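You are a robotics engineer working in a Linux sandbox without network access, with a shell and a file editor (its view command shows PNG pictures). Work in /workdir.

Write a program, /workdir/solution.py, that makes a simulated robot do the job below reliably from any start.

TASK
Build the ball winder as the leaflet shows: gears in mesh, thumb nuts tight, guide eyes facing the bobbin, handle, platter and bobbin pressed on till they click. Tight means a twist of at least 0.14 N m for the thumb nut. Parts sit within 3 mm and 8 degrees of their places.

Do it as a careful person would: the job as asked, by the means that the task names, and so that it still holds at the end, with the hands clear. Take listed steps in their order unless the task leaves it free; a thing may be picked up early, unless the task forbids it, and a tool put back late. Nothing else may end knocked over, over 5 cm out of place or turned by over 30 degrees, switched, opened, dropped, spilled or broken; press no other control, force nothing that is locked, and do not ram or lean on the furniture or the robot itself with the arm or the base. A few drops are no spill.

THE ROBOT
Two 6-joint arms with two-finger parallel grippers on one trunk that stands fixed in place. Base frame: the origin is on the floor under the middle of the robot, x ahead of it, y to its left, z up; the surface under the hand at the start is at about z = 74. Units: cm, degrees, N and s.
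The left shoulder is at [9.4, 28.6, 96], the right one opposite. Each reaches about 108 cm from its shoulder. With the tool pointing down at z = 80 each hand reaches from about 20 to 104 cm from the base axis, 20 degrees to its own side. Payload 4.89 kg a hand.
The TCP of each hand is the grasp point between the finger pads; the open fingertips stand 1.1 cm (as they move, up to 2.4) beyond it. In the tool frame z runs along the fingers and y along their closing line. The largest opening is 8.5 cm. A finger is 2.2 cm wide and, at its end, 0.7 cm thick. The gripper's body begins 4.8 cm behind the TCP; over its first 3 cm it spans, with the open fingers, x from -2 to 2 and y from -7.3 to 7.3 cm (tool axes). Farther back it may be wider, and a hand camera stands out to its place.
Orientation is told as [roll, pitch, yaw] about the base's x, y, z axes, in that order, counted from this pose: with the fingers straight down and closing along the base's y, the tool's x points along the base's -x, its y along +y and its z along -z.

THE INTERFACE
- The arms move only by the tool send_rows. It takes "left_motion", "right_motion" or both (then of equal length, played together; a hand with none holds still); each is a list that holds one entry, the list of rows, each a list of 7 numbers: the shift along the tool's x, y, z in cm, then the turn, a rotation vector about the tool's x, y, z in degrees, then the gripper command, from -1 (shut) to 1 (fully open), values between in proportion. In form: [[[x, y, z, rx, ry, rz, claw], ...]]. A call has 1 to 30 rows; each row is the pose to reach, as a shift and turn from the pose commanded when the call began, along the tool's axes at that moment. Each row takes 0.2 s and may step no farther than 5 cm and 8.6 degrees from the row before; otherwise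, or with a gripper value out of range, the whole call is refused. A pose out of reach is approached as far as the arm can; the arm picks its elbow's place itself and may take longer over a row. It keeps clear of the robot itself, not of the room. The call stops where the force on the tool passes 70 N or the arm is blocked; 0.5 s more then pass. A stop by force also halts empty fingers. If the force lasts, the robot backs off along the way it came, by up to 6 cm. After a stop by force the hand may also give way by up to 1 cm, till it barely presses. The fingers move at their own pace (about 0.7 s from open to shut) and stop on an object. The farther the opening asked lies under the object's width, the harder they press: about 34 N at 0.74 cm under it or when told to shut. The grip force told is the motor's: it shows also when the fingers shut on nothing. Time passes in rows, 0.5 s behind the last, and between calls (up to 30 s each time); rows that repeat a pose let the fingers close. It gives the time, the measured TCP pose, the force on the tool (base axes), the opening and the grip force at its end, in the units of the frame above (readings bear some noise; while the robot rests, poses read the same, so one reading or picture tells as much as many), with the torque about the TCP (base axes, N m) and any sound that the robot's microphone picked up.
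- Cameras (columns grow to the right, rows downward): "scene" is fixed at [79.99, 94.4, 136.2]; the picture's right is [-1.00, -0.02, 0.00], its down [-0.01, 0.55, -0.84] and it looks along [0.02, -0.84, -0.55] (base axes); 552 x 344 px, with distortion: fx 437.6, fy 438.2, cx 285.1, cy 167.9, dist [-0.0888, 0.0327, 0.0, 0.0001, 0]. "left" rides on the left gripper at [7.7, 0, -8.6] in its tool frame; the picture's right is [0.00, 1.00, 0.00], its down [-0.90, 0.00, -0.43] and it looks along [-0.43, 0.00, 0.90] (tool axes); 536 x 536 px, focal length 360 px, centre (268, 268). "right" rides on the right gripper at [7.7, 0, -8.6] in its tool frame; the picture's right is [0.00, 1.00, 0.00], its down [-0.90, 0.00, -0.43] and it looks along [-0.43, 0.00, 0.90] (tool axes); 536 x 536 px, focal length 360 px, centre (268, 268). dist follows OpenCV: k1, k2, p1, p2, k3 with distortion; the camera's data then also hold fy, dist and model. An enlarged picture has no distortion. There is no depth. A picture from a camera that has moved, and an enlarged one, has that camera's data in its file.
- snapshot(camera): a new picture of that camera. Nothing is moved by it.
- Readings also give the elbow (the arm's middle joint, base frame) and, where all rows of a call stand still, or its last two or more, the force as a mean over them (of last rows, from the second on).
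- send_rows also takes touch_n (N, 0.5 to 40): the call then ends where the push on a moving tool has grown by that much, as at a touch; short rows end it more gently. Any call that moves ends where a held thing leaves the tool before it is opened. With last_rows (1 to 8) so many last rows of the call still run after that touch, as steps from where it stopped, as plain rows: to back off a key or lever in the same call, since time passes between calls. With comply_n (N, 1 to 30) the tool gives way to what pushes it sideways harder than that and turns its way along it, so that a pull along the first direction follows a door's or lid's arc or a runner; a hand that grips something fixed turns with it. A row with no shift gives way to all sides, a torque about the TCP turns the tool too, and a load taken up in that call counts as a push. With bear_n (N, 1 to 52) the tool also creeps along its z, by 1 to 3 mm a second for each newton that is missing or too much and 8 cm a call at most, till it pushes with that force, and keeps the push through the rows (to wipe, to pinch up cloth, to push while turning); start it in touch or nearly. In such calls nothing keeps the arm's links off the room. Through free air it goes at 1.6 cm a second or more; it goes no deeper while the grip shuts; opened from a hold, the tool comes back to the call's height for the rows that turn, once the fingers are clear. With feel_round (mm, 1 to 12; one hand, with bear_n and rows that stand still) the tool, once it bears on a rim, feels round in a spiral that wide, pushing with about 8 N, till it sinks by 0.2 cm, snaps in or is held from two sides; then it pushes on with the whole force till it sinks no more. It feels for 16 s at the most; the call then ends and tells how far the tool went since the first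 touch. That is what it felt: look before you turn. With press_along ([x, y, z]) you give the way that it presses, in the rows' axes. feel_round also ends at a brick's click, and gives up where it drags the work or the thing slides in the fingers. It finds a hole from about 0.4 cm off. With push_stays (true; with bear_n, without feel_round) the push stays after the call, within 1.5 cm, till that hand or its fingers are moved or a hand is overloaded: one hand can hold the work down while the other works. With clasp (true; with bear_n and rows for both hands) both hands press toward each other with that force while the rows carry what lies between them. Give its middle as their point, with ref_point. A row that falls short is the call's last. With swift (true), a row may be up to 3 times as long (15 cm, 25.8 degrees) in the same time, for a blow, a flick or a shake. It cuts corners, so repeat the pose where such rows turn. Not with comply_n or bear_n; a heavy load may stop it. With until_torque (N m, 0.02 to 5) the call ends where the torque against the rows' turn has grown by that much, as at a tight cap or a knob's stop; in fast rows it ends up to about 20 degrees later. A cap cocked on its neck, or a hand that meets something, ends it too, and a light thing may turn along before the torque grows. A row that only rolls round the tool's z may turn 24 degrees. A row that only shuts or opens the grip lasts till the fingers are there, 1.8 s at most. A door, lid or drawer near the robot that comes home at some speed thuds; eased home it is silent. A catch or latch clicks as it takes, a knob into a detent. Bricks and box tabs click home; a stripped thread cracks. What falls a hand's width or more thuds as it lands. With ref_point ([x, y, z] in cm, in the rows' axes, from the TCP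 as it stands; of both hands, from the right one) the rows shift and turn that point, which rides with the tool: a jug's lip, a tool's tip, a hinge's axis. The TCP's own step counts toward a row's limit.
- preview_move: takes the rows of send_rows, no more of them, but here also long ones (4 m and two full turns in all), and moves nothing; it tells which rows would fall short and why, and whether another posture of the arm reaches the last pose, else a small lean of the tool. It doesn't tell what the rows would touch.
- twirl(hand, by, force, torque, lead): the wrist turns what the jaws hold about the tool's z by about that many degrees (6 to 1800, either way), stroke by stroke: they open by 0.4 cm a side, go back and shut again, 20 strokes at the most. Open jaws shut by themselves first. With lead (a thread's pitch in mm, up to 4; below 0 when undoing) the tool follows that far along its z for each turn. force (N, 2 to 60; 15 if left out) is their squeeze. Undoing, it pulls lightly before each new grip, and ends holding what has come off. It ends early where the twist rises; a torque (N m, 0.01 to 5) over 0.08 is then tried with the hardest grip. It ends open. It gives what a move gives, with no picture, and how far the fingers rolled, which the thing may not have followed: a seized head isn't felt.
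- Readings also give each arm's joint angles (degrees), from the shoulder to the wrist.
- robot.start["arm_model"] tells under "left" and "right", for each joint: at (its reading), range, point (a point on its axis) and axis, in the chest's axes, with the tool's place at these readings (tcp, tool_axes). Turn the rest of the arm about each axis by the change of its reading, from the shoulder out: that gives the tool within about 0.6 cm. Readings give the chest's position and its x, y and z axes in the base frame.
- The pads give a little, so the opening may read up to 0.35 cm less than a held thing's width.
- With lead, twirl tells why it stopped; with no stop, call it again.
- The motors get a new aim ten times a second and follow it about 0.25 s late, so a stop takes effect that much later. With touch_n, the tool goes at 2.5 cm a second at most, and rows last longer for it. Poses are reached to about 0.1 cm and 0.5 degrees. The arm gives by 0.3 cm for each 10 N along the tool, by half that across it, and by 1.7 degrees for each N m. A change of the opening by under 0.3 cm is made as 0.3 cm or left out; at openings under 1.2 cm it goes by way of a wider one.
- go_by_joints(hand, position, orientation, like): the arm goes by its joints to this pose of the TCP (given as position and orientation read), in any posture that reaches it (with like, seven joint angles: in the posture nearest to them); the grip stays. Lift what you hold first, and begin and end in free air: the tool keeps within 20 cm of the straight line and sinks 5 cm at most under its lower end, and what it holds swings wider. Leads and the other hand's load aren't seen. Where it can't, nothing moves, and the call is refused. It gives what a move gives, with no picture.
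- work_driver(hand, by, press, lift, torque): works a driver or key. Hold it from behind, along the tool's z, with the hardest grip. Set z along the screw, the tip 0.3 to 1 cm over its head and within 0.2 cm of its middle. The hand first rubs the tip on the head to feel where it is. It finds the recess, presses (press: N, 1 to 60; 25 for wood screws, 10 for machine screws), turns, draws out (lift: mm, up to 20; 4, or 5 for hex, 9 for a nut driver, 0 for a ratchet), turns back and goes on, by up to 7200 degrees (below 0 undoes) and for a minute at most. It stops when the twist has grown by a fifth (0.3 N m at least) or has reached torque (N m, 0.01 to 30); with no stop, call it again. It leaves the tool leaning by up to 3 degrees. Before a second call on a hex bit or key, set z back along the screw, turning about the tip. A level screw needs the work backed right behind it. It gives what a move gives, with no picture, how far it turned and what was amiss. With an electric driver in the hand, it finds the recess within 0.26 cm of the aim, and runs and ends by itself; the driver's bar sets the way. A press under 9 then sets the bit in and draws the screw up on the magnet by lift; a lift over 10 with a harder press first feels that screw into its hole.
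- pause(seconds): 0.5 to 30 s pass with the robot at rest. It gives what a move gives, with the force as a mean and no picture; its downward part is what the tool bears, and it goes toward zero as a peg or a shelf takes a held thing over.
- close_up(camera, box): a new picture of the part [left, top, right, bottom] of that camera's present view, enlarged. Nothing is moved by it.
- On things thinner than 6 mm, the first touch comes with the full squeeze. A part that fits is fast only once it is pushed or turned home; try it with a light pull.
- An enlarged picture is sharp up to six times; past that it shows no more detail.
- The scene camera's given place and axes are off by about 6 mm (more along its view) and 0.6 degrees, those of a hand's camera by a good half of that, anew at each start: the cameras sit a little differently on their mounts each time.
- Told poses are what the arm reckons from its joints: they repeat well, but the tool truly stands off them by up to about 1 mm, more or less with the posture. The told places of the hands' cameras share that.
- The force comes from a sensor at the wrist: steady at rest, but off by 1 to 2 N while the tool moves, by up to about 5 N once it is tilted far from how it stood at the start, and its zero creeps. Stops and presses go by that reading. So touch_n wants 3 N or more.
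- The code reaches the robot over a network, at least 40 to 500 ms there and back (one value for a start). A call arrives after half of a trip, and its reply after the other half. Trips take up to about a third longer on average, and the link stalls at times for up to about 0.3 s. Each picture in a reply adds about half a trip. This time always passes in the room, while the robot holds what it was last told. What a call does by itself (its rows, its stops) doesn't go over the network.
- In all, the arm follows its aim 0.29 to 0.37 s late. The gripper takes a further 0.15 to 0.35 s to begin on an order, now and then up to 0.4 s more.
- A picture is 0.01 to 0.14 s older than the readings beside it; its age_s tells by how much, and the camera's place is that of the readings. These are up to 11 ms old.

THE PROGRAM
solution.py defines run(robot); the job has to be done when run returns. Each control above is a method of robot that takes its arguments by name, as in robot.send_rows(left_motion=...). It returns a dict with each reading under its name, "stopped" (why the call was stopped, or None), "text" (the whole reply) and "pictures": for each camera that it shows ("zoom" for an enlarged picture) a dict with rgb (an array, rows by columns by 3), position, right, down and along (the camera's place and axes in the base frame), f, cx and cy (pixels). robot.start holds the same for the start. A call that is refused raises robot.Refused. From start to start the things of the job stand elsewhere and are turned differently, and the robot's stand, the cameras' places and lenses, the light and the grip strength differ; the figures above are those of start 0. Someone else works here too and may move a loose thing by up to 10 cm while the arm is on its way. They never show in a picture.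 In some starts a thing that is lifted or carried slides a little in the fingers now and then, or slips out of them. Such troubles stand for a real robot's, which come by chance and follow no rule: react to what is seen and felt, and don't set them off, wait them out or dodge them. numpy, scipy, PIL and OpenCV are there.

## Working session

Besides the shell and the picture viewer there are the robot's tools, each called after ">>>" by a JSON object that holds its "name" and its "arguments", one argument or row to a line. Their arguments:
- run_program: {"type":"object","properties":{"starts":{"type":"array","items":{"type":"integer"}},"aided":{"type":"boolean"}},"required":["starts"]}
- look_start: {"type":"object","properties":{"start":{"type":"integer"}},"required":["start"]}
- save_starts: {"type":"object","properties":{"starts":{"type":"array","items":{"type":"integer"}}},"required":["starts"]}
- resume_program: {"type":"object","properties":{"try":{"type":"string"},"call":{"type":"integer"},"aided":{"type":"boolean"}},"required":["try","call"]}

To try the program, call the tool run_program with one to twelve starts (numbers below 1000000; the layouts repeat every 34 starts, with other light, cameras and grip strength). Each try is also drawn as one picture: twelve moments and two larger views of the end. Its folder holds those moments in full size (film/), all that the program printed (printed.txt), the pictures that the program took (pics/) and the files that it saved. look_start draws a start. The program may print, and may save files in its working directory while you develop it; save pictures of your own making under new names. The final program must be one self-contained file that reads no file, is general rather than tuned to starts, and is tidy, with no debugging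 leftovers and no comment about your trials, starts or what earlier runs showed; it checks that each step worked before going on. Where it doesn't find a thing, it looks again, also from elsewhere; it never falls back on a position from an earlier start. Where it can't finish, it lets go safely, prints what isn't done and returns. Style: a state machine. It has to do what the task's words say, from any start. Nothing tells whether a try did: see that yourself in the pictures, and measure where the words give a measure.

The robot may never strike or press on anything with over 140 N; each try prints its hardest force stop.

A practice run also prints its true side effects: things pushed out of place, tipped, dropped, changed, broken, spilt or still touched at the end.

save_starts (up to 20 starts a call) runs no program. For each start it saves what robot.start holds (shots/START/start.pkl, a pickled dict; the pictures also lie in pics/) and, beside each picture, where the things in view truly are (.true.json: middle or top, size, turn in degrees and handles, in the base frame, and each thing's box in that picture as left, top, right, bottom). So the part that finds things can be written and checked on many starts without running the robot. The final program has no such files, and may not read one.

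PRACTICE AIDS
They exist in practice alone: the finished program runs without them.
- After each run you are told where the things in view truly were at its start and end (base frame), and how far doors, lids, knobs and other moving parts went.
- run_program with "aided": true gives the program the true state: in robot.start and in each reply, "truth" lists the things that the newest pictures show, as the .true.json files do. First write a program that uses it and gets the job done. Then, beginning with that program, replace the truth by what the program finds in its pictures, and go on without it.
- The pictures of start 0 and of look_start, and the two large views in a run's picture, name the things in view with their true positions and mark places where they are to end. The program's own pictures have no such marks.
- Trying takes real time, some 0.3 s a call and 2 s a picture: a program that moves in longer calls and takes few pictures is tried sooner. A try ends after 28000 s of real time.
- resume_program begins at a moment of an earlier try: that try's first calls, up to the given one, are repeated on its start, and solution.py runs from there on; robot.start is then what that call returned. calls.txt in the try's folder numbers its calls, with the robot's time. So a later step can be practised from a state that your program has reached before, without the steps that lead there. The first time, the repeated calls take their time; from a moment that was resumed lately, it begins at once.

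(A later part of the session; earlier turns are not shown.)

```bash
cd /workdir; python3 -c "
import numpy, scipy, cv2, PIL; print(numpy.__version__, scipy.__version__, cv2.__version__, PIL.__version__)
import json,numpy as np
for s in range(34):
    T={}
    for c in ['scene','left','right']:
        for t in json.load(open(f'shots/{s}/pics/000_{c}.true.json'))['things']:
            T[(t['name'],tuple(t['centre']))]=t
    b=[t for t in T.values() if t['name']=='winder base'][0]
    a=np.radians(b['yaw']);R=np.array([[np.cos(a),np.sin(a)],[-np.sin(a),np.cos(a)]])
    print(s,'base',b['centre'],b['yaw'],b['size'],b['foot_top_z'],len(T))
    print('   ',' | '.join(f\"{t['name'].split()[0][:5]+t['name'].split()[-1][:4]} {np.round(R@(np.array(t['centre'][:2])-b['centre'][:2]),1)} {round(t['yaw']-b['yaw'])} {t['size'][0]}x{t['size'][2]}\" for t in T.values() if t is not b))
"
python3 -c "
from PIL import Image
for k in range(3):
    W=Image.new('RGB',(552*3,344*4))
    for i in range(12):
        s=k*12+i
        if s<34: W.paste(Image.open(f'/workdir/shots/{s}/pics/000_scene.png'),(i%3*552,i//3*344))
    W.save(f'/tmp/m{k}.png')
"
```

```text
2.3.5 1.16.1 4.12.0 12.3.0
0 base [84.2, 11.9, 78.0] -135.0 [29.0, 13.0, 6.8] [74.6, 81.4] 15
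    thruscoll [-13. -14.] 0 2.1x0.8 | thruscoll [ -7.1 -14. ] 0 2.1x0.8 | thruscoll [ -1. -14.] 0 2.1x0.8 | crankgear [-26.   4.] 0 10.1x2.4 | idlergear [-24. -10.] 0 5.9x2.2 | spindpini [-34.  -9.] 0 4.1x5.2 | shortguid [25.5  3. ] 0 1.5x8.2 | tallguid [32.5  3. ] 0 1.5x12.2 | thumbnut [  5.9 -14. ] 0 2.6x1.4 | thumbnut [ 12.4 -14. ] 0 2.6x1.4 | crankhand [-38.   3.] 0 1.8x5.4 | bobbiplat [ 24.  -11.5] 0 7.2x2.9 | windebobb [ 34.9 -11. ] 0 3.9x8.2 | guidebloc [29.  3.] 0 12.0x2.0
1 base [84.2, 11.9, 78.0] -135.0 [29.0, 13.0, 6.8] [74.6, 81.4] 15
    thruscoll [-13. -14.] 0 2.1x0.8 | thruscoll [ -7.1 -14. ] 0 2.1x0.8 | thruscoll [ -1. -14.] 0 2.1x0.8 | crankgear [-26.   4.] 0 10.1x2.4 | idlergear [-24. -10.] 0 5.9x2.2 | spindpini [-34.  -9.] 0 4.1x5.2 | shortguid [25.5  3. ] 0 1.5x8.2 | tallguid [32.5  3. ] 0 1.5x12.2 | thumbnut [  5.9 -14. ] 0 2.6x1.4 | thumbnut [ 12.4 -14. ] 0 2.6x1.4 | crankhand [-38.   3.] 0 1.8x5.4 | bobbiplat [ 24.  -11.5] 0 7.2x2.9 | windebobb [ 34.9 -11. ] 0 3.9x8.2 | guidebloc [29.  3.] 0 12.0x2.0
2 base [84.2, 11.9, 78.0] -135.0 [29.0, 13.0, 6.8] [74.6, 81.4] 16
    thruscoll [-13. -14.] 0 2.1x0.8 | thruscoll [ -7.1 -14. ] 0 2.1x0.8 | thruscoll [ -1. -14.] 0 2.1x0.8 | crankgear [-26.   4.] 0 10.1x2.4 | idlergear [-24. -10.] 0 5.9x2.2 | spindpini [-34.  -9.] 0 4.1x5.2 | shortguid [25.5  3. ] 0 1.5x8.2 | tallguid [32.5  3. ] 0 1.5x12.2 | thumbnut [  5.9 -14. ] 0 2.6x1.4 | thumbnut [ 12.4 -14. ] 0 2.6x1.4 | crankhand [-38.   3.] 0 1.8x5.4 | bobbiplat [ 24.  -11.5] 0 7.2x2.9 | windebobb [ 34.9 -11. ] 0 3.9x8.2 | guidebloc [29.  3.] 0 12.0x2.0 | greyboar [-0.1 -3. ] 0 96.0x0.6
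3 base [82.6, 10.4, 78.0] -135.0 [29.0, 13.0, 6.8] [74.6, 81.4] 16
    thruscoll [-13.1 -13.9] 0 2.1x0.8 | thruscoll [ -7.1 -13.9] 0 2.1x0.8 | thruscoll [ -1.1 -13.9] 0 2.1x0.8 | crankgear [-26.    4.2] 0 10.1x2.4 | idlergear [-24.   -9.9] 0 5.9x2.2 | spindpini [-34.   -8.8] 0 4.1x5.2 | shortguid [25.5  3. ] 0 1.5x8.2 | tallguid [32.5  3. ] 0 1.5x12.2 | thumbnut [  5.9 -14. ] 0 2.6x1.4 | thumbnut [ 12.4 -14. ] 0 2.6x1.4 | crankhand [-38.    3.2] 0 1.8x5.4 | bobbiplat [ 24.  -11.5] 0 7.2x2.9 | windebobb [ 34.9 -11. ] 0 3.9x8.2 | guidebloc [29.  3.] 0 12.0x2.0 | greyboar [-0. -3.] 0 96.0x0.6
4 base [84.2, 11.9, 78.0] -135.0 [29.0, 13.0, 6.8] [74.6, 81.4] 15
    thruscoll [-13. -14.] 0 2.1x0.8 | thruscoll [ -7.1 -14. ] 0 2.1x0.8 | thruscoll [ -1. -14.] 0 2.1x0.8 | crankgear [-26.   4.] 0 10.1x2.4 | idlergear [-24. -10.] 0 5.9x2.2 | spindpini [-34.  -9.] 0 4.1x5.2 | shortguid [25.5  3. ] 0 1.5x8.2 | tallguid [32.5  3. ] 0 1.5x12.2 | thumbnut [  5.9 -14. ] 0 2.6x1.4 | thumbnut [ 12.4 -14. ] 0 2.6x1.4 | crankhand [-38.   3.] 0 1.8x5.4 | bobbiplat [ 24.  -11.5] 0 7.2x2.9 | windebobb [ 34.9 -11. ] 0 3.9x8.2 | guidebloc [29.  3.] 0 12.0x2.0
5 base [80.9, 7.9, 78.0] -135.0 [29.0, 13.0, 6.8] [74.6, 81.4] 16
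    thruscoll [-13. -14.] 0 2.1x0.8 | thruscoll [ -7.1 -14. ] 0 2.1x0.8 | thruscoll [ -1. -14.] 0 2.1x0.8 | crankgear [-25.9   4.1] 0 10.1x2.4 | idlergear [-24.   -9.9] 0 5.9x2.2 | spindpini [-34.   -8.8] 0 4.1x5.2 | shortguid [25.6  2.8] 0 1.5x8.2 | tallguid [32.5  2.8] 0 1.5x12.2 | thumbnut [  6.  -14.1] 0 2.6x1.4 | thumbnut [ 12.5 -14.1] 0 2.6x1.4 | crankhand [-38.    3.2] 0 1.8x5.4 | bobbiplat [ 24.  -11.7] 0 7.2x2.9 | windebobb [ 35.  -11.2] 0 3.9x8.2 | guidebloc [29.   2.8] 0 12.0x2.0 | greyboar [ 0.1 -3. ] 0 96.0x0.6
6 base [84.2, 11.9, 78.0] -135.0 [29.0, 13.0, 6.8] [74.6, 81.4] 15
    thruscoll [-13. -14.] 0 2.1x0.8 | thruscoll [ -7.1 -14. ] 0 2.1x0.8 | thruscoll [ -1. -14.] 0 2.1x0.8 | crankgear [-26.   4.] 0 10.1x2.4 | idlergear [-24. -10.] 0 5.9x2.2 | spindpini [-34.  -9.] 0 4.1x5.2 | shortguid [25.5  3. ] 0 1.5x8.2 | tallguid [32.5  3. ] 0 1.5x12.2 | thumbnut [  5.9 -14. ] 0 2.6x1.4 | thumbnut [ 12.4 -14. ] 0 2.6x1.4 | crankhand [-38.   3.] 0 1.8x5.4 | bobbiplat [ 24.  -11.5] 0 7.2x2.9 | windebobb [ 34.9 -11. ] 0 3.9x8.2 | guidebloc [29.  3.] 0 12.0x2.0
7 base [84.4, 11.4, 78.0] -135.0 [29.0, 13.0, 6.8] [74.6, 81.4] 16
    thruscoll [-12.9 -14.1] 0 2.1x0.8 | thruscoll [ -6.9 -14.1] 0 2.1x0.8 | thruscoll [ -0.9 -14.1] 0 2.1x0.8 | crankgear [-26.    3.9] 0 10.1x2.4 | idlergear [-24.  -10.1] 0 5.9x2.2 | spindpini [-33.9  -9.2] 0 4.1x5.2 | shortguid [25.5  3. ] 0 1.5x8.2 | tallguid [32.5  3.1] 0 1.5x12.2 | thumbnut [  6.1 -14. ] 0 2.6x1.4 | thumbnut [ 12.6 -14. ] 0 2.6x1.4 | crankhand [-38.    2.8] 0 1.8x5.4 | bobbiplat [ 24.  -11.5] 0 7.2x2.9 | windebobb [ 35.1 -10.9] 0 3.9x8.2 | guidebloc [29.   3.1] 0 12.0x2.0 | greyboar [ 0.1 -3. ] 0 96.0x0.6
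8 base [84.2, 11.9, 78.0] -135.0 [29.0, 13.0, 6.8] [74.6, 81.4] 15
    thruscoll [-13. -14.] 0 2.1x0.8 | thruscoll [ -7.1 -14. ] 0 2.1x0.8 | thruscoll [ -1. -14.] 0 2.1x0.8 | crankgear [-26.   4.] 0 10.1x2.4 | idlergear [-24. -10.] 0 5.9x2.2 | spindpini [-34.  -9.] 0 4.1x5.2 | shortguid [25.5  3. ] 0 1.5x8.2 | tallguid [32.5  3. ] 0 1.5x12.2 | thumbnut [  5.9 -14. ] 0 2.6x1.4 | thumbnut [ 12.4 -14. ] 0 2.6x1.4 | crankhand [-38.   3.] 0 1.8x5.4 | bobbiplat [ 24.  -11.5] 0 7.2x2.9 | windebobb [ 34.9 -11. ] 0 3.9x8.2 | guidebloc [29.  3.] 0 12.0x2.0
9 base [84.2, 11.9, 78.0] -135.0 [29.0, 13.0, 6.8] [74.6, 81.4] 15
    thruscoll [-13. -14.] 0 2.1x0.8 | thruscoll [ -7.1 -14. ] 0 2.1x0.8 | thruscoll [ -1. -14.] 0 2.1x0.8 | crankgear [-26.   4.] 0 10.1x2.4 | idlergear [-24. -10.] 0 5.9x2.2 | spindpini [-34.  -9.] 0 4.1x5.2 | shortguid [25.5  3. ] 0 1.5x8.2 | tallguid [32.5  3. ] 0 1.5x12.2 | thumbnut [  5.9 -14. ] 0 2.6x1.4 | thumbnut [ 12.4 -14. ] 0 2.6x1.4 | crankhand [-38.   3.] 0 1.8x5.4 | bobbiplat [ 24.  -11.5] 0 7.2x2.9 | windebobb [ 34.9 -11. ] 0 3.9x8.2 | guidebloc [29.  3.] 0 12.0x2.0
10 base [84.2, 11.9, 78.0] -135.0 [29.0, 13.0, 6.8] [74.6, 81.4] 15
    thruscoll [-13. -14.] 0 2.1x0.8 | thruscoll [ -7.1 -14. ] 0 2.1x0.8 | thruscoll [ -1. -14.] 0 2.1x0.8 | crankgear [-26.   4.] 0 10.1x2.4 | idlergear [-24. -10.] 0 5.9x2.2 | spindpini [-34.  -9.] 0 4.1x5.2 | shortguid [25.5  3. ] 0 1.5x8.2 | tallguid [32.5  3. ] 0 1.5x12.2 | thumbnut [  5.9 -14. ] 0 2.6x1.4 | thumbnut [ 12.4 -14. ] 0 2.6x1.4 | crankhand [-38.   3.] 0 1.8x5.4 | bobbiplat [ 24.  -11.5] 0 7.2x2.9 | windebobb [ 34.9 -11. ] 0 3.9x8.2 | guidebloc [29.  3.] 0 12.0x2.0
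11 base [84.0, 11.8, 78.0] -135.0 [29.0, 13.0, 6.8] [74.6, 81.4] 16
    thruscoll [-12.9 -14.1] 0 2.1x0.8 | thruscoll [ -6.9 -14. ] 0 2.1x0.8 | thruscoll [ -0.9 -13.9] 0 2.1x0.8 | crankgear [-26.    3.8] 0 10.1x2.4 | idlergear [-23.9 -10.2] 0 5.9x2.2 | spindpini [-33.9  -9.2] 0 4.1x5.2 | shortguid [25.5  3.3] 0 1.5x8.2 | tallguid [32.5  3.3] 0 1.5x12.2 | thumbnut [  6.2 -13.9] 0 2.6x1.4 | thumbnut [ 12.6 -13.9] 0 2.6x1.4 | crankhand [-38.    2.7] 0 1.8x5.4 | bobbiplat [ 24.  -11.3] 0 7.2x2.9 | windebobb [ 35.1 -10.7] 0 3.9x8.2 | guidebloc [29.   3.3] 0 12.0x2.0 | greyboar [-0. -3.] 0 96.0x0.6
12 base [84.2, 11.9, 78.0] -135.0 [29.0, 13.0, 6.8] [74.6, 81.4] 15
    thruscoll [-13. -14.] 0 2.1x0.8 | thruscoll [ -7.1 -14. ] 0 2.1x0.8 | thruscoll [ -1. -14.] 0 2.1x0.8 | crankgear [-26.   4.] 0 10.1x2.4 | idlergear [-24. -10.] 0 5.9x2.2 | spindpini [-34.  -9.] 0 4.1x5.2 | shortguid [25.5  3. ] 0 1.5x8.2 | tallguid [32.5  3. ] 0 1.5x12.2 | thumbnut [  5.9 -14. ] 0 2.6x1.4 | thumbnut [ 12.4 -14. ] 0 2.6x1.4 | crankhand [-38.   3.] 0 1.8x5.4 | bobbiplat [ 24.  -11.5] 0 7.2x2.9 | windebobb [ 34.9 -11. ] 0 3.9x8.2 | guidebloc [29.  3.] 0 12.0x2.0
13 base [84.2, 11.9, 78.0] -135.0 [29.0, 13.0, 6.8] [74.6, 81.4] 15
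    thruscoll [-13. -14.] 0 2.1x0.8 | thruscoll [ -7.1 -14. ] 0 2.1x0.8 | thruscoll [ -1. -14.] 0 2.1x0.8 | crankgear [-26.   4.] 0 10.1x2.4 | idlergear [-24. -10.] 0 5.9x2.2 | spindpini [-34.  -9.] 0 4.1x5.2 | shortguid [25.5  3. ] 0 1.5x8.2 | tallguid [32.5  3. ] 0 1.5x12.2 | thumbnut [  5.9 -14. ] 0 2.6x1.4 | thumbnut [ 12.4 -14. ] 0 2.6x1.4 | crankhand [-38.   3.] 0 1.8x5.4 | bobbiplat [ 24.  -11.5] 0 7.2x2.9 | windebobb [ 34.9 -11. ] 0 3.9x8.2 | guidebloc [29.  3.] 0 12.0x2.0
14 base [84.2, 11.9, 78.0] -135.0 [29.0, 13.0, 6.8] [74.6, 81.4] 16
    thruscoll [-13. -14.] 0 2.1x0.8 | thruscoll [ -7.1 -14. ] 0 2.1x0.8 | thruscoll [ -1. -14.] 0 2.1x0.8 | crankgear [-26.   4.] 0 10.1x2.4 | idlergear [-24. -10.] 0 5.9x2.2 | spindpini [-34.  -9.] 0 4.1x5.2 | shortguid [25.5  3. ] 0 1.5x8.2 | tallguid [32.5  3. ] 0 1.5x12.2 | thumbnut [  5.9 -14. ] 0 2.6x1.4 | thumbnut [ 12.4 -14. ] 0 2.6x1.4 | crankhand [-38.   3.] 0 1.8x5.4 | bobbiplat [ 24.  -11.5] 0 7.2x2.9 | windebobb [ 34.9 -11. ] 0 3.9x8.2 | guidebloc [29.  3.] 0 12.0x2.0 | greyboar [-0.1 -3. ] 0 96.0x0.6
15 base [84.2, 11.9, 78.0] -135.0 [29.0, 13.0, 6.8] [74.6, 81.4] 16
    thruscoll [-13. -14.] 0 2.1x0.8 | thruscoll [ -7.1 -14. ] 0 2.1x0.8 | thruscoll [ -1. -14.] 0 2.1x0.8 | crankgear [-26.   4.] 0 10.1x2.4 | idlergear [-24. -10.] 0 5.9x2.2 | spindpini [-34.  -9.] 0 4.1x5.2 | shortguid [25.5  3. ] 0 1.5x8.2 | tallguid [32.5  3. ] 0 1.5x12.2 | thumbnut [  5.9 -14. ] 0 2.6x1.4 | thumbnut [ 12.4 -14. ] 0 2.6x1.4 | crankhand [-38.   3.] 0 1.8x5.4 | bobbiplat [ 24.  -11.5] 0 7.2x2.9 | windebobb [ 34.9 -11. ] 0 3.9x8.2 | guidebloc [29.  3.] 0 12.0x2.0 | greyboar [-0.1 -3. ] 0 96.0x0.6
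16 base [83.4, 10.1, 78.0] -135.0 [29.0, 13.0, 6.8] [74.6, 81.4] 16
    thruscoll [-13. -14.] 0 2.1x0.8 | thruscoll [ -6.9 -14. ] 0 2.1x0.8 | thruscoll [ -1. -14.] 0 2.1x0.8 | crankgear [-26.   4.] 0 10.1x2.4 | idlergear [-24. -10.] 0 5.9x2.2 | spindpini [-33.9  -9.1] 0 4.1x5.2 | shortguid [25.5  3. ] 0 1.5x8.2 | tallguid [32.5  3. ] 0 1.5x12.2 | thumbnut [  6.  -13.9] 0 2.6x1.4 | thumbnut [ 12.5 -13.9] 0 2.6x1.4 | crankhand [-38.   3.] 0 1.8x5.4 | bobbiplat [ 24.  -11.5] 0 7.2x2.9 | windebobb [ 35. -11.] 0 3.9x8.2 | guidebloc [29.   3.1] 0 12.0x2.0 | greyboar [ 0. -3.] 0 96.0x0.6
17 base [84.2, 11.9, 78.0] -135.0 [29.0, 13.0, 6.8] [74.6, 81.4] 15
    thruscoll [-13. -14.] 0 2.1x0.8 | thruscoll [ -7.1 -14. ] 0 2.1x0.8 | thruscoll [ -1. -14.] 0 2.1x0.8 | crankgear [-26.   4.] 0 10.1x2.4 | idlergear [-24. -10.] 0 5.9x2.2 | spindpini [-34.  -9.] 0 4.1x5.2 | shortguid [25.5  3. ] 0 1.5x8.2 | tallguid [32.5  3. ] 0 1.5x12.2 | thumbnut [  5.9 -14. ] 0 2.6x1.4 | thumbnut [ 12.4 -14. ] 0 2.6x1.4 | crankhand [-38.   3.] 0 1.8x5.4 | bobbiplat [ 24.  -11.5] 0 7.2x2.9 | windebobb [ 34.9 -11. ] 0 3.9x8.2 | guidebloc [29.  3.] 0 12.0x2.0
18 base [83.1, 10.2, 78.0] -135.0 [29.0, 13.0, 6.8] [74.6, 81.4] 15
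    thruscoll [-12.9 -14.1] 0 2.1x0.8 | thruscoll [ -6.9 -14. ] 0 2.1x0.8 | thruscoll [ -0.9 -13.9] 0 2.1x0.8 | crankgear [-26.   4.] 0 10.1x2.4 | idlergear [-24.  -10.1] 0 5.9x2.2 | spindpini [-34.   -9.1] 0 4.1x5.2 | shortguid [25.5  3.1] 0 1.5x8.2 | tallguid [32.5  3.2] 0 1.5x12.2 | thumbnut [  6.1 -14. ] 0 2.6x1.4 | thumbnut [ 12.5 -13.9] 0 2.6x1.4 | crankhand [-38.    2.8] 0 1.8x5.4 | bobbiplat [ 24.  -11.3] 0 7.2x2.9 | windebobb [ 35.  -10.8] 0 3.9x8.2 | guidebloc [29.   3.1] 0 12.0x2.0
19 base [82.4, 9.8, 78.0] -136.0 [29.0, 13.0, 6.8] [74.6, 81.4] 16
    thruscoll [-12.9 -14.1] 0 2.1x0.8 | thruscoll [ -6.9 -14.1] 0 2.1x0.8 | thruscoll [ -1.  -13.9] 0 2.1x0.8 | crankgear [-26.    3.9] 0 10.1x2.4 | idlergear [-23.9 -10.1] 0 5.9x2.2 | spindpini [-34.   -9.2] 0 4.1x5.2 | shortguid [25.4  3.1] 0 1.5x8.2 | tallguid [32.5  3.1] 0 1.5x12.2 | thumbnut [  6. -14.] 0 2.6x1.4 | thumbnut [ 12.5 -13.9] 0 2.6x1.4 | crankhand [-38.    2.8] 0 1.8x5.4 | bobbiplat [ 24.  -11.4] 0 7.2x2.9 | windebobb [ 35.  -10.8] 0 3.9x8.2 | guidebloc [28.9  3.2] 0 12.0x2.0 | greyboar [-0. -3.] 0 96.0x0.6
20 base [84.2, 11.9, 78.0] -135.0 [29.0, 13.0, 6.8] [74.6, 81.4] 16
    thruscoll [-13. -14.] 0 2.1x0.8 | thruscoll [ -7.1 -14. ] 0 2.1x0.8 | thruscoll [ -1. -14.] 0 2.1x0.8 | crankgear [-26.   4.] 0 10.1x2.4 | idlergear [-24. -10.] 0 5.9x2.2 | spindpini [-34.  -9.] 0 4.1x5.2 | shortguid [25.5  3. ] 0 1.5x8.2 | tallguid [32.5  3. ] 0 1.5x12.2 | thumbnut [  5.9 -14. ] 0 2.6x1.4 | thumbnut [ 12.4 -14. ] 0 2.6x1.4 | crankhand [-38.   3.] 0 1.8x5.4 | bobbiplat [ 24.  -11.5] 0 7.2x2.9 | windebobb [ 34.9 -11. ] 0 3.9x8.2 | guidebloc [29.  3.] 0 12.0x2.0 | greyboar [-0.1 -3. ] 0 96.0x0.6
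21 base [83.9, 11.1, 78.0] -135.0 [29.0, 13.0, 6.8] [74.6, 81.4] 16
    thruscoll [-13. -14.] 0 2.1x0.8 | thruscoll [ -7.1 -14. ] 0 2.1x0.8 | thruscoll [ -1.1 -13.9] 0 2.1x0.8 | crankgear [-26.1   4. ] 0 10.1x2.4 | idlergear [-24. -10.] 0 5.9x2.2 | spindpini [-34.  -9.] 0 4.1x5.2 | shortguid [25.5  3. ] 0 1.5x8.2 | tallguid [32.5  3. ] 0 1.5x12.2 | thumbnut [  5.9 -14. ] 0 2.6x1.4 | thumbnut [ 12.4 -14. ] 0 2.6x1.4 | crankhand [-38.   3.] 0 1.8x5.4 | bobbiplat [ 24.  -11.5] 0 7.2x2.9 | windebobb [ 35. -11.] 0 3.9x8.2 | guidebloc [28.9  3. ] 0 12.0x2.0 | greyboar [ 0. -3.] 0 96.0x0.6
22 base [84.2, 11.9, 78.0] -135.0 [29.0, 13.0, 6.8] [74.6, 81.4] 16
    thruscoll [-13. -14.] 0 2.1x0.8 | thruscoll [ -7.1 -14. ] 0 2.1x0.8 | thruscoll [ -1. -14.] 0 2.1x0.8 | crankgear [-26.   4.] 0 10.1x2.4 | idlergear [-24. -10.] 0 5.9x2.2 | spindpini [-34.  -9.] 0 4.1x5.2 | shortguid [25.5  3. ] 0 1.5x8.2 | tallguid [32.5  3. ] 0 1.5x12.2 | thumbnut [  5.9 -14. ] 0 2.6x1.4 | thumbnut [ 12.4 -14. ] 0 2.6x1.4 | crankhand [-38.   3.] 0 1.8x5.4 | bobbiplat [ 24.  -11.5] 0 7.2x2.9 | windebobb [ 34.9 -11. ] 0 3.9x8.2 | guidebloc [29.  3.] 0 12.0x2.0 | greyboar [-0.1 -3. ] 0 96.0x0.6
23 base [84.2, 11.9, 78.0] -135.0 [29.0, 13.0, 6.8] [74.6, 81.4] 15
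    thruscoll [-13. -14.] 0 2.1x0.8 | thruscoll [ -7.1 -14. ] 0 2.1x0.8 | thruscoll [ -1. -14.] 0 2.1x0.8 | crankgear [-26.   4.] 0 10.1x2.4 | idlergear [-24. -10.] 0 5.9x2.2 | spindpini [-34.  -9.] 0 4.1x5.2 | shortguid [25.5  3. ] 0 1.5x8.2 | tallguid [32.5  3. ] 0 1.5x12.2 | thumbnut [  5.9 -14. ] 0 2.6x1.4 | thumbnut [ 12.4 -14. ] 0 2.6x1.4 | crankhand [-38.   3.] 0 1.8x5.4 | bobbiplat [ 24.  -11.5] 0 7.2x2.9 | windebobb [ 34.9 -11. ] 0 3.9x8.2 | guidebloc [29.  3.] 0 12.0x2.0
24 base [84.2, 11.9, 78.0] -135.0 [29.0, 13.0, 6.8] [74.6, 81.4] 15
    thruscoll [-13. -14.] 0 2.1x0.8 | thruscoll [ -7.1 -14. ] 0 2.1x0.8 | thruscoll [ -1. -14.] 0 2.1x0.8 | crankgear [-26.   4.] 0 10.1x2.4 | idlergear [-24. -10.] 0 5.9x2.2 | spindpini [-34.  -9.] 0 4.1x5.2 | shortguid [25.5  3. ] 0 1.5x8.2 | tallguid [32.5  3. ] 0 1.5x12.2 | thumbnut [  5.9 -14. ] 0 2.6x1.4 | thumbnut [ 12.4 -14. ] 0 2.6x1.4 | crankhand [-38.   3.] 0 1.8x5.4 | bobbiplat [ 24.  -11.5] 0 7.2x2.9 | windebobb [ 34.9 -11. ] 0 3.9x8.2 | guidebloc [29.  3.] 0 12.0x2.0
25 base [84.2, 11.9, 78.0] -135.0 [29.0, 13.0, 6.8] [74.6, 81.4] 16
    thruscoll [-13. -14.] 0 2.1x0.8 | thruscoll [ -7.1 -14. ] 0 2.1x0.8 | thruscoll [ -1. -14.] 0 2.1x0.8 | crankgear [-26.   4.] 0 10.1x2.4 | idlergear [-24. -10.] 0 5.9x2.2 | spindpini [-34.  -9.] 0 4.1x5.2 | shortguid [25.5  3. ] 0 1.5x8.2 | tallguid [32.5  3. ] 0 1.5x12.2 | thumbnut [  5.9 -14. ] 0 2.6x1.4 | thumbnut [ 12.4 -14. ] 0 2.6x1.4 | crankhand [-38.   3.] 0 1.8x5.4 | bobbiplat [ 24.  -11.5] 0 7.2x2.9 | windebobb [ 34.9 -11. ] 0 3.9x8.2 | guidebloc [29.  3.] 0 12.0x2.0 | windeleaf [12.9 27.3] -1 42.0x26.5
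26 base [84.2, 11.9, 78.0] -135.0 [29.0, 13.0, 6.8] [74.6, 81.4] 16
    thruscoll [-13. -14.] 0 2.1x0.8 | thruscoll [ -7.1 -14. ] 0 2.1x0.8 | thruscoll [ -1. -14.] 0 2.1x0.8 | crankgear [-26.   4.] 0 10.1x2.4 | idlergear [-24. -10.] 0 5.9x2.2 | spindpini [-34.  -9.] 0 4.1x5.2 | shortguid [25.5  3. ] 0 1.5x8.2 | tallguid [32.5  3. ] 0 1.5x12.2 | thumbnut [  5.9 -14. ] 0 2.6x1.4 | thumbnut [ 12.4 -14. ] 0 2.6x1.4 | crankhand [-38.   3.] 0 1.8x5.4 | bobbiplat [ 24.  -11.5] 0 7.2x2.9 | windebobb [ 34.9 -11. ] 0 3.9x8.2 | guidebloc [29.  3.] 0 12.0x2.0 | greyboar [-0.1 -3. ] 0 96.0x0.6
27 base [80.8, 7.9, 78.0] -135.0 [29.0, 13.0, 6.8] [74.6, 81.4] 16
    thruscoll [-13. -14.] 0 2.1x0.8 | thruscoll [ -6.9 -14. ] 0 2.1x0.8 | thruscoll [ -1. -14.] 0 2.1x0.8 | crankgear [-26.   4.] 0 10.1x2.4 | idlergear [-24. -10.] 0 5.9x2.2 | spindpini [-34.  -9.] 0 4.1x5.2 | shortguid [25.5  3. ] 0 1.5x8.2 | tallguid [32.5  3. ] 0 1.5x12.2 | thumbnut [  6.  -13.9] 0 2.6x1.4 | thumbnut [ 12.5 -13.9] 0 2.6x1.4 | crankhand [-38.   3.] 0 1.8x5.4 | bobbiplat [ 24.  -11.5] 0 7.2x2.9 | windebobb [ 35. -11.] 0 3.9x8.2 | guidebloc [29.1  3. ] 0 12.0x2.0 | greyboar [-0. -3.] 0 96.0x0.6
28 base [84.2, 11.9, 78.0] -135.0 [29.0, 13.0, 6.8] [74.6, 81.4] 15
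    thruscoll [-13. -14.] 0 2.1x0.8 | thruscoll [ -7.1 -14. ] 0 2.1x0.8 | thruscoll [ -1. -14.] 0 2.1x0.8 | crankgear [-26.   4.] 0 10.1x2.4 | idlergear [-24. -10.] 0 5.9x2.2 | spindpini [-34.  -9.] 0 4.1x5.2 | shortguid [25.5  3. ] 0 1.5x8.2 | tallguid [32.5  3. ] 0 1.5x12.2 | thumbnut [  5.9 -14. ] 0 2.6x1.4 | thumbnut [ 12.4 -14. ] 0 2.6x1.4 | crankhand [-38.   3.] 0 1.8x5.4 | bobbiplat [ 24.  -11.5] 0 7.2x2.9 | windebobb [ 34.9 -11. ] 0 3.9x8.2 | guidebloc [29.  3.] 0 12.0x2.0
29 base [84.2, 11.9, 78.0] -135.0 [29.0, 13.0, 6.8] [74.6, 81.4] 16
    thruscoll [-13. -14.] 0 2.1x0.8 | thruscoll [ -7.1 -14. ] 0 2.1x0.8 | thruscoll [ -1. -14.] 0 2.1x0.8 | crankgear [-26.   4.] 0 10.1x2.4 | idlergear [-24. -10.] 0 5.9x2.2 | spindpini [-34.  -9.] 0 4.1x5.2 | shortguid [25.5  3. ] 0 1.5x8.2 | tallguid [32.5  3. ] 0 1.5x12.2 | thumbnut [  5.9 -14. ] 0 2.6x1.4 | thumbnut [ 12.4 -14. ] 0 2.6x1.4 | crankhand [-38.   3.] 0 1.8x5.4 | bobbiplat [ 24.  -11.5] 0 7.2x2.9 | windebobb [ 34.9 -11. ] 0 3.9x8.2 | guidebloc [29.  3.] 0 12.0x2.0 | greyboar [-0.1 -3. ] 0 96.0x0.6
30 base [82.4, 10.1, 78.0] -135.0 [29.0, 13.0, 6.8] [74.6, 81.4] 16
    thruscoll [-13. -14.] 0 2.1x0.8 | thruscoll [ -7.1 -14. ] 0 2.1x0.8 | thruscoll [ -1.1 -14.1] 0 2.1x0.8 | crankgear [-26.   4.] 0 10.1x2.4 | idlergear [-24. -10.] 0 5.9x2.2 | spindpini [-34.1  -9.1] 0 4.1x5.2 | shortguid [25.5  3. ] 0 1.5x8.2 | tallguid [32.5  3. ] 0 1.5x12.2 | thumbnut [  5.9 -14. ] 0 2.6x1.4 | thumbnut [ 12.4 -14. ] 0 2.6x1.4 | crankhand [-38.   3.] 0 1.8x5.4 | bobbiplat [ 24.  -11.5] 0 7.2x2.9 | windebobb [ 34.9 -11. ] 0 3.9x8.2 | guidebloc [29.  3.] 0 12.0x2.0 | greyboar [-0.1 -3. ] 0 96.0x0.6
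31 base [84.2, 11.9, 78.0] -135.0 [29.0, 13.0, 6.8] [74.6, 81.4] 15
    thruscoll [-13. -14.] 0 2.1x0.8 | thruscoll [ -7.1 -14. ] 0 2.1x0.8 | thruscoll [ -1. -14.] 0 2.1x0.8 | crankgear [-26.   4.] 0 10.1x2.4 | idlergear [-24. -10.] 0 5.9x2.2 | spindpini [-34.  -9.] 0 4.1x5.2 | shortguid [25.5  3. ] 0 1.5x8.2 | tallguid [32.5  3. ] 0 1.5x12.2 | thumbnut [  5.9 -14. ] 0 2.6x1.4 | thumbnut [ 12.4 -14. ] 0 2.6x1.4 | crankhand [-38.   3.] 0 1.8x5.4 | bobbiplat [ 24.  -11.5] 0 7.2x2.9 | windebobb [ 34.9 -11. ] 0 3.9x8.2 | guidebloc [29.  3.] 0 12.0x2.0
32 base [79.9, 6.9, 78.0] -135.0 [29.0, 13.0, 6.8] [74.6, 81.4] 16
    thruscoll [-13. -14.] 0 2.1x0.8 | thruscoll [ -7.  -13.9] 0 2.1x0.8 | thruscoll [ -1. -14.] 0 2.1x0.8 | crankgear [-25.9   4.1] 0 10.1x2.4 | idlergear [-24.   -9.9] 0 5.9x2.2 | spindpini [-34.   -8.8] 0 4.1x5.2 | shortguid [25.6  2.8] 0 1.5x8.2 | tallguid [32.5  2.8] 0 1.5x12.2 | thumbnut [  6.  -14.1] 0 2.6x1.4 | thumbnut [ 12.5 -14.1] 0 2.6x1.4 | crankhand [-38.    3.2] 0 1.8x5.4 | bobbiplat [ 24.  -11.6] 0 7.2x2.9 | windebobb [ 35.  -11.2] 0 3.9x8.2 | guidebloc [29.1  2.9] 0 12.0x2.0 | greyboar [ 0.1 -3. ] 0 96.0x0.6
33 base [84.2, 11.9, 78.0] -135.0 [29.0, 13.0, 6.8] [74.6, 81.4] 16
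    thruscoll [-13. -14.] 0 2.1x0.8 | thruscoll [ -7.1 -14. ] 0 2.1x0.8 | thruscoll [ -1. -14.] 0 2.1x0.8 | crankgear [-26.   4.] 0 10.1x2.4 | idlergear [-24. -10.] 0 5.9x2.2 | spindpini [-34.  -9.] 0 4.1x5.2 | shortguid [25.5  3. ] 0 1.5x8.2 | tallguid [32.5  3. ] 0 1.5x12.2 | thumbnut [  5.9 -14. ] 0 2.6x1.4 | thumbnut [ 12.4 -14. ] 0 2.6x1.4 | crankhand [-38.   3.] 0 1.8x5.4 | bobbiplat [ 24.  -11.5] 0 7.2x2.9 | windebobb [ 34.9 -11. ] 0 3.9x8.2 | guidebloc [29.  3.] 0 12.0x2.0 | greyboar [-0.1 -3. ] 0 96.0x0.6
```

View /tmp/m0.png

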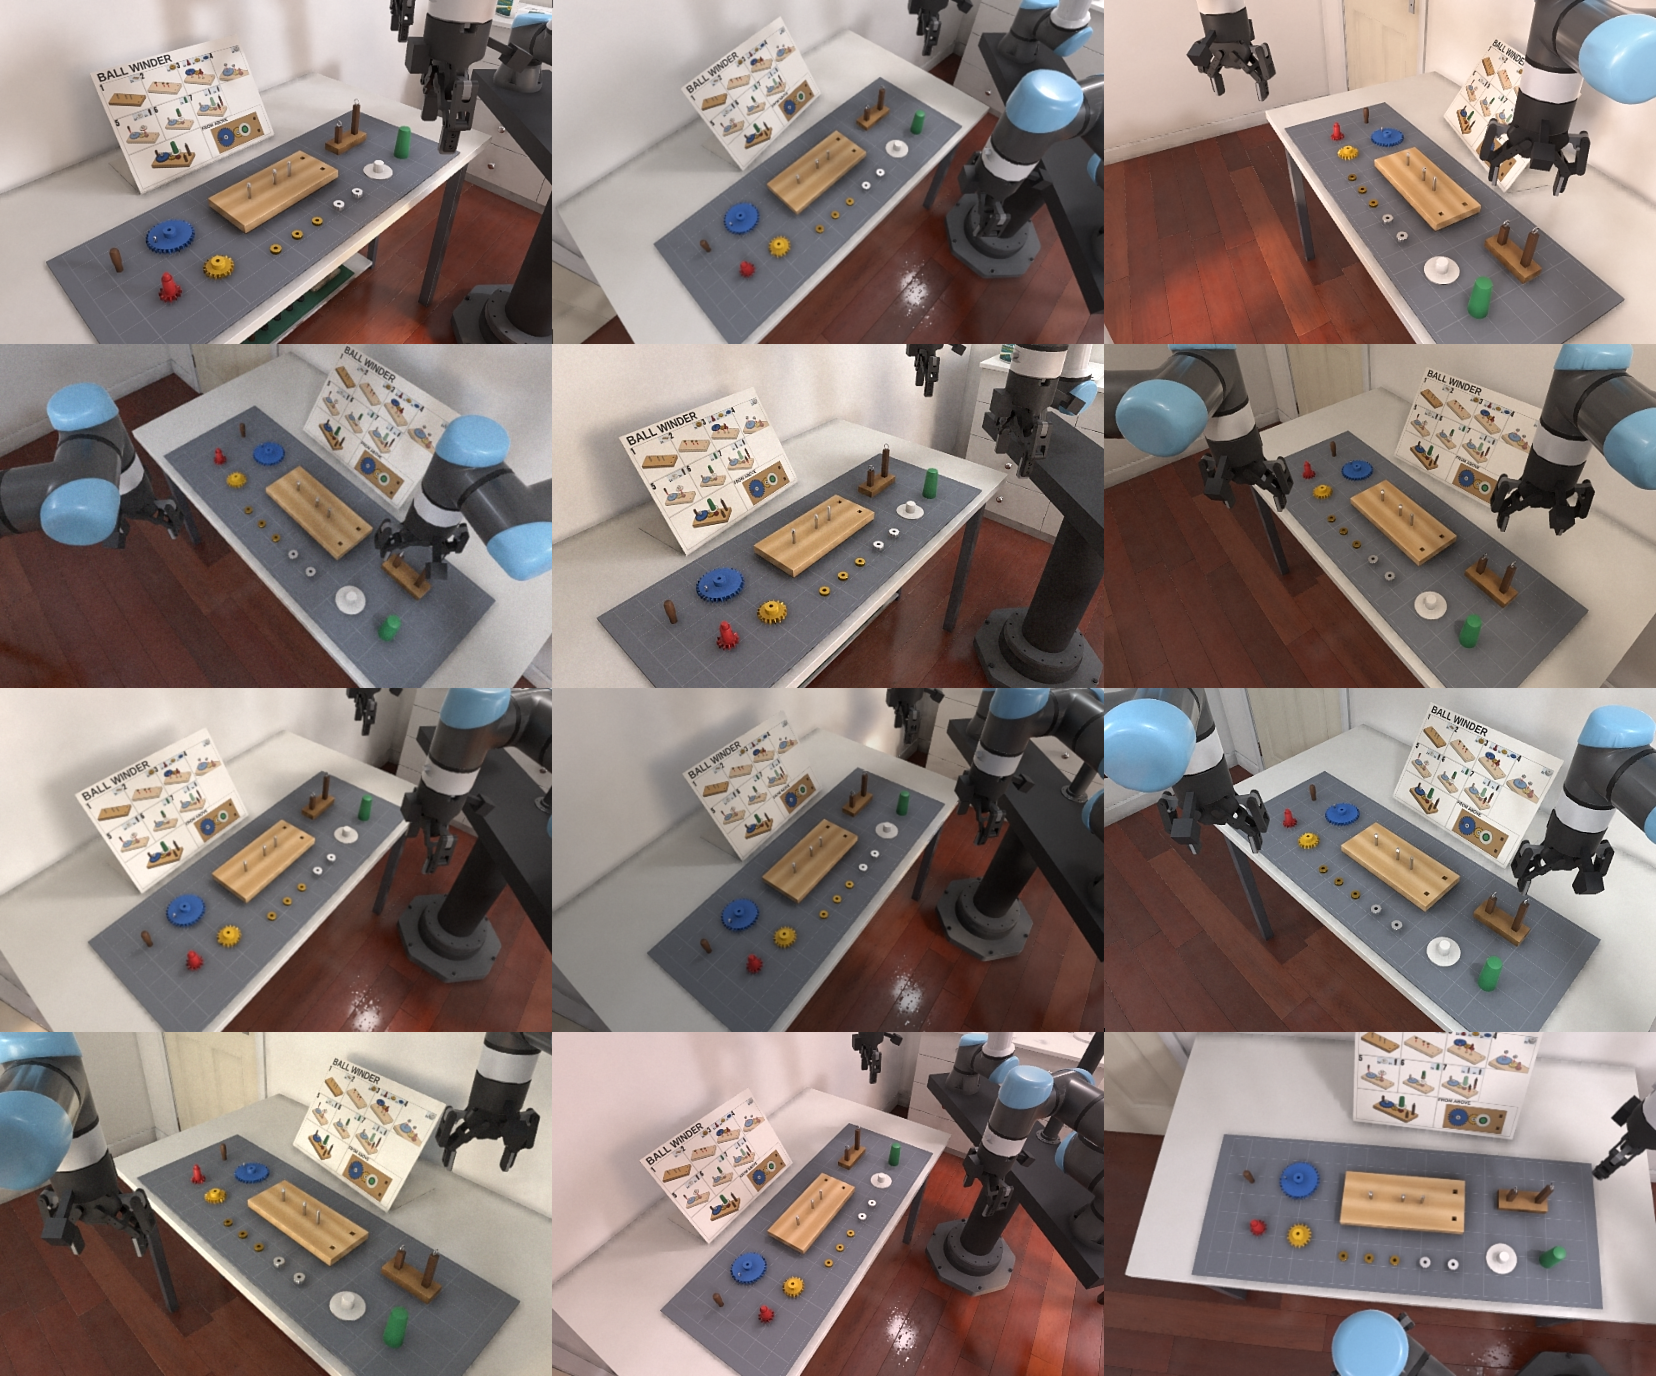

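```bash
mkdir -p /workdir/dev && cd /workdir && cat > dev/lib0.py <<'EOF'
import numpy as np, pickle, cv2
from scipy.spatial.transform import Rotation as Rot
R0=np.diag([-1.,1.,-1.])
def rot_of(o): return Rot.from_euler('xyz',o,degrees=True).as_matrix()@R0
def down(yaw,tilt=0):
    return rot_of([0,0,yaw])@Rot.from_euler('y',tilt,degrees=True).as_matrix()
class Arm:
    def __init__(s,robot,name):
        s.r=robot;s.n=name;s.last=robot.start;s.claw=1.0
    @property
    def p(s): return np.array(s.last[s.n+'_position'],float)
    @property
    def R(s): return rot_of(s.last[s.n+'_orientation'])
    def go(s,p=None,R=None,claw=None,step=4.0,hold=0,**kw):
        p0,Rr=s.p,s.R
        p=p0 if p is None else np.array(p,float); R=Rr if R is None else R
        if claw is not None: s.claw=claw
        d=Rr.T@(p-p0); rv=np.degrees(Rot.from_matrix(Rr.T@R).as_rotvec())
        n=int(max(1,np.ceil(np.linalg.norm(d)/step),np.ceil(np.linalg.norm(rv)/8)))
        k=min(n,30-hold)
        rows=[[*map(float,d*i/n),*map(float,rv*i/n),s.claw] for i in range(1,k+1)]
        rows+= [rows[-1]]*hold
        s.last=s.r.send_rows(**{s.n+'_motion':[rows]},**kw)
        if k<n and not s.last['stopped']: return s.go(p,R,step=step,hold=hold,**kw)
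        return s.last
def save(name,pic):
    pickle.dump(pic,open(name+'.pkl','wb'))
    cv2.imwrite(name+'.png',pic['rgb'][:,:,::-1])
def proj(pic,P):
    d=np.asarray(P,float)-pic['position']
    z=d@pic['along']
    return np.stack([pic['cx']+pic['f']*(d@pic['right'])/z,pic['cy']+pic.get('fy',pic['f'])*(d@pic['down'])/z],-1)
def zoom(robot,cam,pic,P,half):
    u,v=proj(pic,P); h=half*pic['f']/((np.asarray(P)-pic['position'])@pic['along'])
    r=robot.close_up(camera=cam,box=[int(u-h),int(v-h),int(u+h),int(v+h)])
    return r['pictures']['zoom']
EOF
cat > dev/e1.py <<'EOF'
def run(robot):
    sc=robot.start['pictures']['scene']
    for i,b in enumerate([[85,35,280,195],[95,55,185,125],[170,35,260,105],[105,95,195,165],[180,80,280,160],[125,125,215,195]]):
        r=robot.close_up(camera='scene',box=b); save(f'leaf{i}',r['pictures']['zoom'])
    print(r['text'],{k:v for k,v in r['pictures']['zoom'].items() if k!='rgb'},r['pictures']['zoom']['rgb'].shape, list(r))
    A=Arm(robot,'right')
    r=A.go([72,8,105],down(-45))
    print(r['text'],list(r),list(r['pictures']))
    r=A.go([72,-1,102],down(-45,-25))
    print(r['text'])
    pic=robot.snapshot(camera='right')['pictures']['right'];save('r0',pic)
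    for i,b in enumerate([[60,60,270,270],[260,60,470,270],[60,220,270,430],[260,220,470,430]]):
        r=robot.close_up(camera='right',box=b); save(f'rl{i}',r['pictures']['zoom'])
    print(r['text'],{k:v for k,v in r['pictures']['zoom'].items() if k!='rgb'},r['pictures']['zoom']['rgb'].shape, list(r))
    import inspect
    print([m for m in dir(robot) if not m.startswith('_')])
EOF
cat dev/lib0.py dev/e1.py > solution.py
```

```text
(no output)
```

>>> {"name": "run_program", "arguments": {
  "starts": [0]
}}

```text
start 0: the program ran to its end; ended at 6 s after 13 calls; force stops 0; side effects: none; picture: runs/004_start0/film.png
truly, at the start (base frame, cm): winder base middle [84.2, 11.9, 78.0], turned -135.0 degrees; thrust collar middle [83.5, 31.0, 75.0], turned -135.0 degrees; thrust collar middle [79.3, 26.8, 75.0], turned -135.0 degrees; thrust collar middle [75.0, 22.5, 75.0], turned -135.0 degrees; crank gear middle [105.4, 27.5, 75.8], turned -135.0 degrees; idler gear middle [94.1, 36.0, 75.7], turned -135.0 degrees; spindle pinion middle [101.9, 42.3, 77.2], turned -135.0 degrees; short yarn guide middle [68.3, -8.2, 79.1], turned -135.0 degrees; tall yarn guide middle [63.4, -13.2, 81.1], turned -135.0 degrees; thumb nut middle [70.1, 17.6, 75.3], turned -135.0 degrees; thumb nut middle [65.5, 13.0, 75.3], turned -135.0 degrees; crank handle middle [113.2, 36.7, 77.3], turned -135.0 degrees; bobbin platter middle [59.1, 3.1, 76.0], turned -135.0 degrees; winder bobbin middle [51.7, -5.0, 78.7], turned -135.0 degrees; guide block middle [65.8, -10.7, 75.6], turned -135.0 degrees
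truly, at the end (base frame, cm): winder base middle [84.2, 11.9, 78.0], turned -135.0 degrees; thrust collar middle [83.5, 31.0, 75.0], turned -135.0 degrees; thrust collar middle [79.3, 26.8, 75.0], turned -135.0 degrees; thrust collar middle [75.0, 22.5, 75.0], turned -135.0 degrees; crank gear middle [105.4, 27.5, 75.8], turned -135.0 degrees; idler gear middle [94.1, 36.0, 75.7], turned -135.0 degrees; spindle pinion middle [101.9, 42.3, 77.2], turned -135.0 degrees; short yarn guide middle [68.3, -8.2, 79.1], turned -135.0 degrees; tall yarn guide middle [63.4, -13.2, 81.1], turned -135.0 degrees; thumb nut middle [70.1, 17.6, 75.3], turned -135.0 degrees; thumb nut middle [65.5, 13.0, 75.3], turned -135.0 degrees; crank handle middle [113.2, 36.7, 77.3], turned -135.0 degrees; bobbin platter middle [59.1, 3.1, 76.0], turned -135.0 degrees; winder bobbin middle [51.7, -5.0, 78.7], turned -135.0 degrees; guide block middle [65.8, -10.7, 75.6], turned -135.0 degrees; grey project board middle [82.1, 14.1, 74.3], turned -135.0 degrees
 'cx': 844.3, 'cy': 212.4, 'age_s': 0.109} (347, 552, 3) ['stopped', 'text', '4.89 times; it has an f, cx and cy of its own', 'pictures']
t: 3.3
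left_position: [60.32, 41.92, 107.83]
left_orientation: [0.0, 0.0, 0.0]
left_wrist_force: [0.3, -0.4, 0.0]
left_wrist_torque: [0.06, 0.05, 0.01]
left_gripper_width: 8.51
left_grasp_force: 0.1
left_joint angles: [-14.2, 5.3, 0.0, 93.9, 99.3, 90.0, -14.2]
left_elbow: [9.98, 42.3, 138.31]
right_position: [72.02, 8.05, 105.01]
right_orientation: [-0.1, 0.0, -44.9]
right_wrist_force: [0.2, 0.5, 1.0]
right_wrist_torque: [-0.07, 0.03, 0.0]
right_gripper_width: 8.51
right_grasp_force: 0.1
right_joint angles: [27.9, 51.3, 0.0, 29.0, 80.2, 90.0, 72.7]
right_elbow: [35.01, -25.9, 122.6]
right joints allow a turn about the tool's z of: [100.0, -240.0]
chest position: [0.01, 0.03, 95.99]
chest axes: [[1.0, 0.0001, 0.0], [-0.0001, 1.0, -0.0001], [0.0, 0.0001, 1.0]] ['stopped', 'text', 't', 'left_position', 'left_orientation', 'left_wrist_force', 'left_wrist_torque', 'left_gripper_width', 'left_grasp_force', 'left_joint angles', 'left_elbow', 'right_position', 'right_orientation', 'right_wrist_force', 'right_wrist_torque', 'right_gripper_width', 'right_grasp_force', 'right_joint angles', 'right_elbow', "right joints allow a turn about the tool's z of", 'chest position', 'chest axes', 'pictures'] []
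t: 4.8
left_position: [60.32, 41.9, 107.83]
left_orientation: [0.0, 0.0, 0.0]
left_wrist_force: [0.4, -0.1, 0.2]
left_wrist_torque: [0.03, 0.08, 0.01]
left_gripper_width: 8.51
left_grasp_force: 0.1
left_joint angles: [-14.2, 5.3, 0.0, 93.9, 99.2, 90.0, -14.2]
left_elbow: [9.98, 42.3, 138.31]
right_position: [71.92, -0.99, 101.88]
right_orientation: [0.2, -25.0, -44.9]
right_wrist_force: [0.4, 0.2, 0.7]
right_wrist_torque: [0.04, 0.08, -0.03]
right_gripper_width: 8.51
right_grasp_force: 0.1
right_joint angles: [29.2, 38.1, 0.0, 62.1, 107.6, 113.9, 72.5]
right_elbow: [28.5, -28.59, 129.49]
right joints allow a turn about the tool's z of: [100.0, -240.0]
chest position: [0.01, 0.02, 95.99]
chest axes: [[1.0, 0.0, 0.0], [0.0, 1.0, 0.0], [0.0, 0.0, 1.0]]
2.55 times; it has an f, cx and cy of its own {'position': array([ 64.43,   6.48, 106.51]), 'right': array([0.7049, 0.7093, 0.0027]), 'down': array([ 0.449 , -0.449 ,  0.7725]), 'along': array([ 0.5492, -0.5433, -0.635 ]), 'f': 920.1, 'cx': 20.4, 'cy': 122.5, 'age_s': 0.046} (536, 536, 3) ['stopped', 'text', '2.55 times; it has an f, cx and cy of its own', 'pictures']
['Refused', 'start']
```

```bash
cd /workdir; ls runs/004_start0; cat > dev/mont.py <<'EOF'
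import sys
from PIL import Image
out=sys.argv[1];cols=int(sys.argv[2]);sc=float(sys.argv[3]);fs=sys.argv[4:]
ims=[Image.open(f).convert('RGB') for f in fs]
ims=[i.resize((int(i.width*sc),int(i.height*sc)),Image.LANCZOS) for i in ims]
w=max(i.width for i in ims);h=max(i.height for i in ims)
W=Image.new('RGB',(w*cols,h*((len(ims)+cols-1)//cols)))
for k,i in enumerate(ims): W.paste(i,(k%cols*w,k//cols*h))
W.save(out)
EOF
cd runs/004_start0; python3 ../../dev/mont.py /tmp/a.png 3 1 $(find . -name 'leaf?.png'|sort); python3 ../../dev/mont.py /tmp/b.png 3 1 $(find . -name 'r0.png') $(find . -name 'rl?.png'|sort)
```

```text
calls.txt
film
film.png
leaf0.pkl
leaf0.png
leaf1.pkl
leaf1.png
leaf2.pkl
leaf2.png
leaf3.pkl
leaf3.png
leaf4.pkl
leaf4.png
leaf5.pkl
leaf5.png
pics
printed.txt
r0.pkl
r0.png
rl0.pkl
rl0.png
rl1.pkl
rl1.png
rl2.pkl
rl2.png
rl3.pkl
rl3.png
solution.py
```

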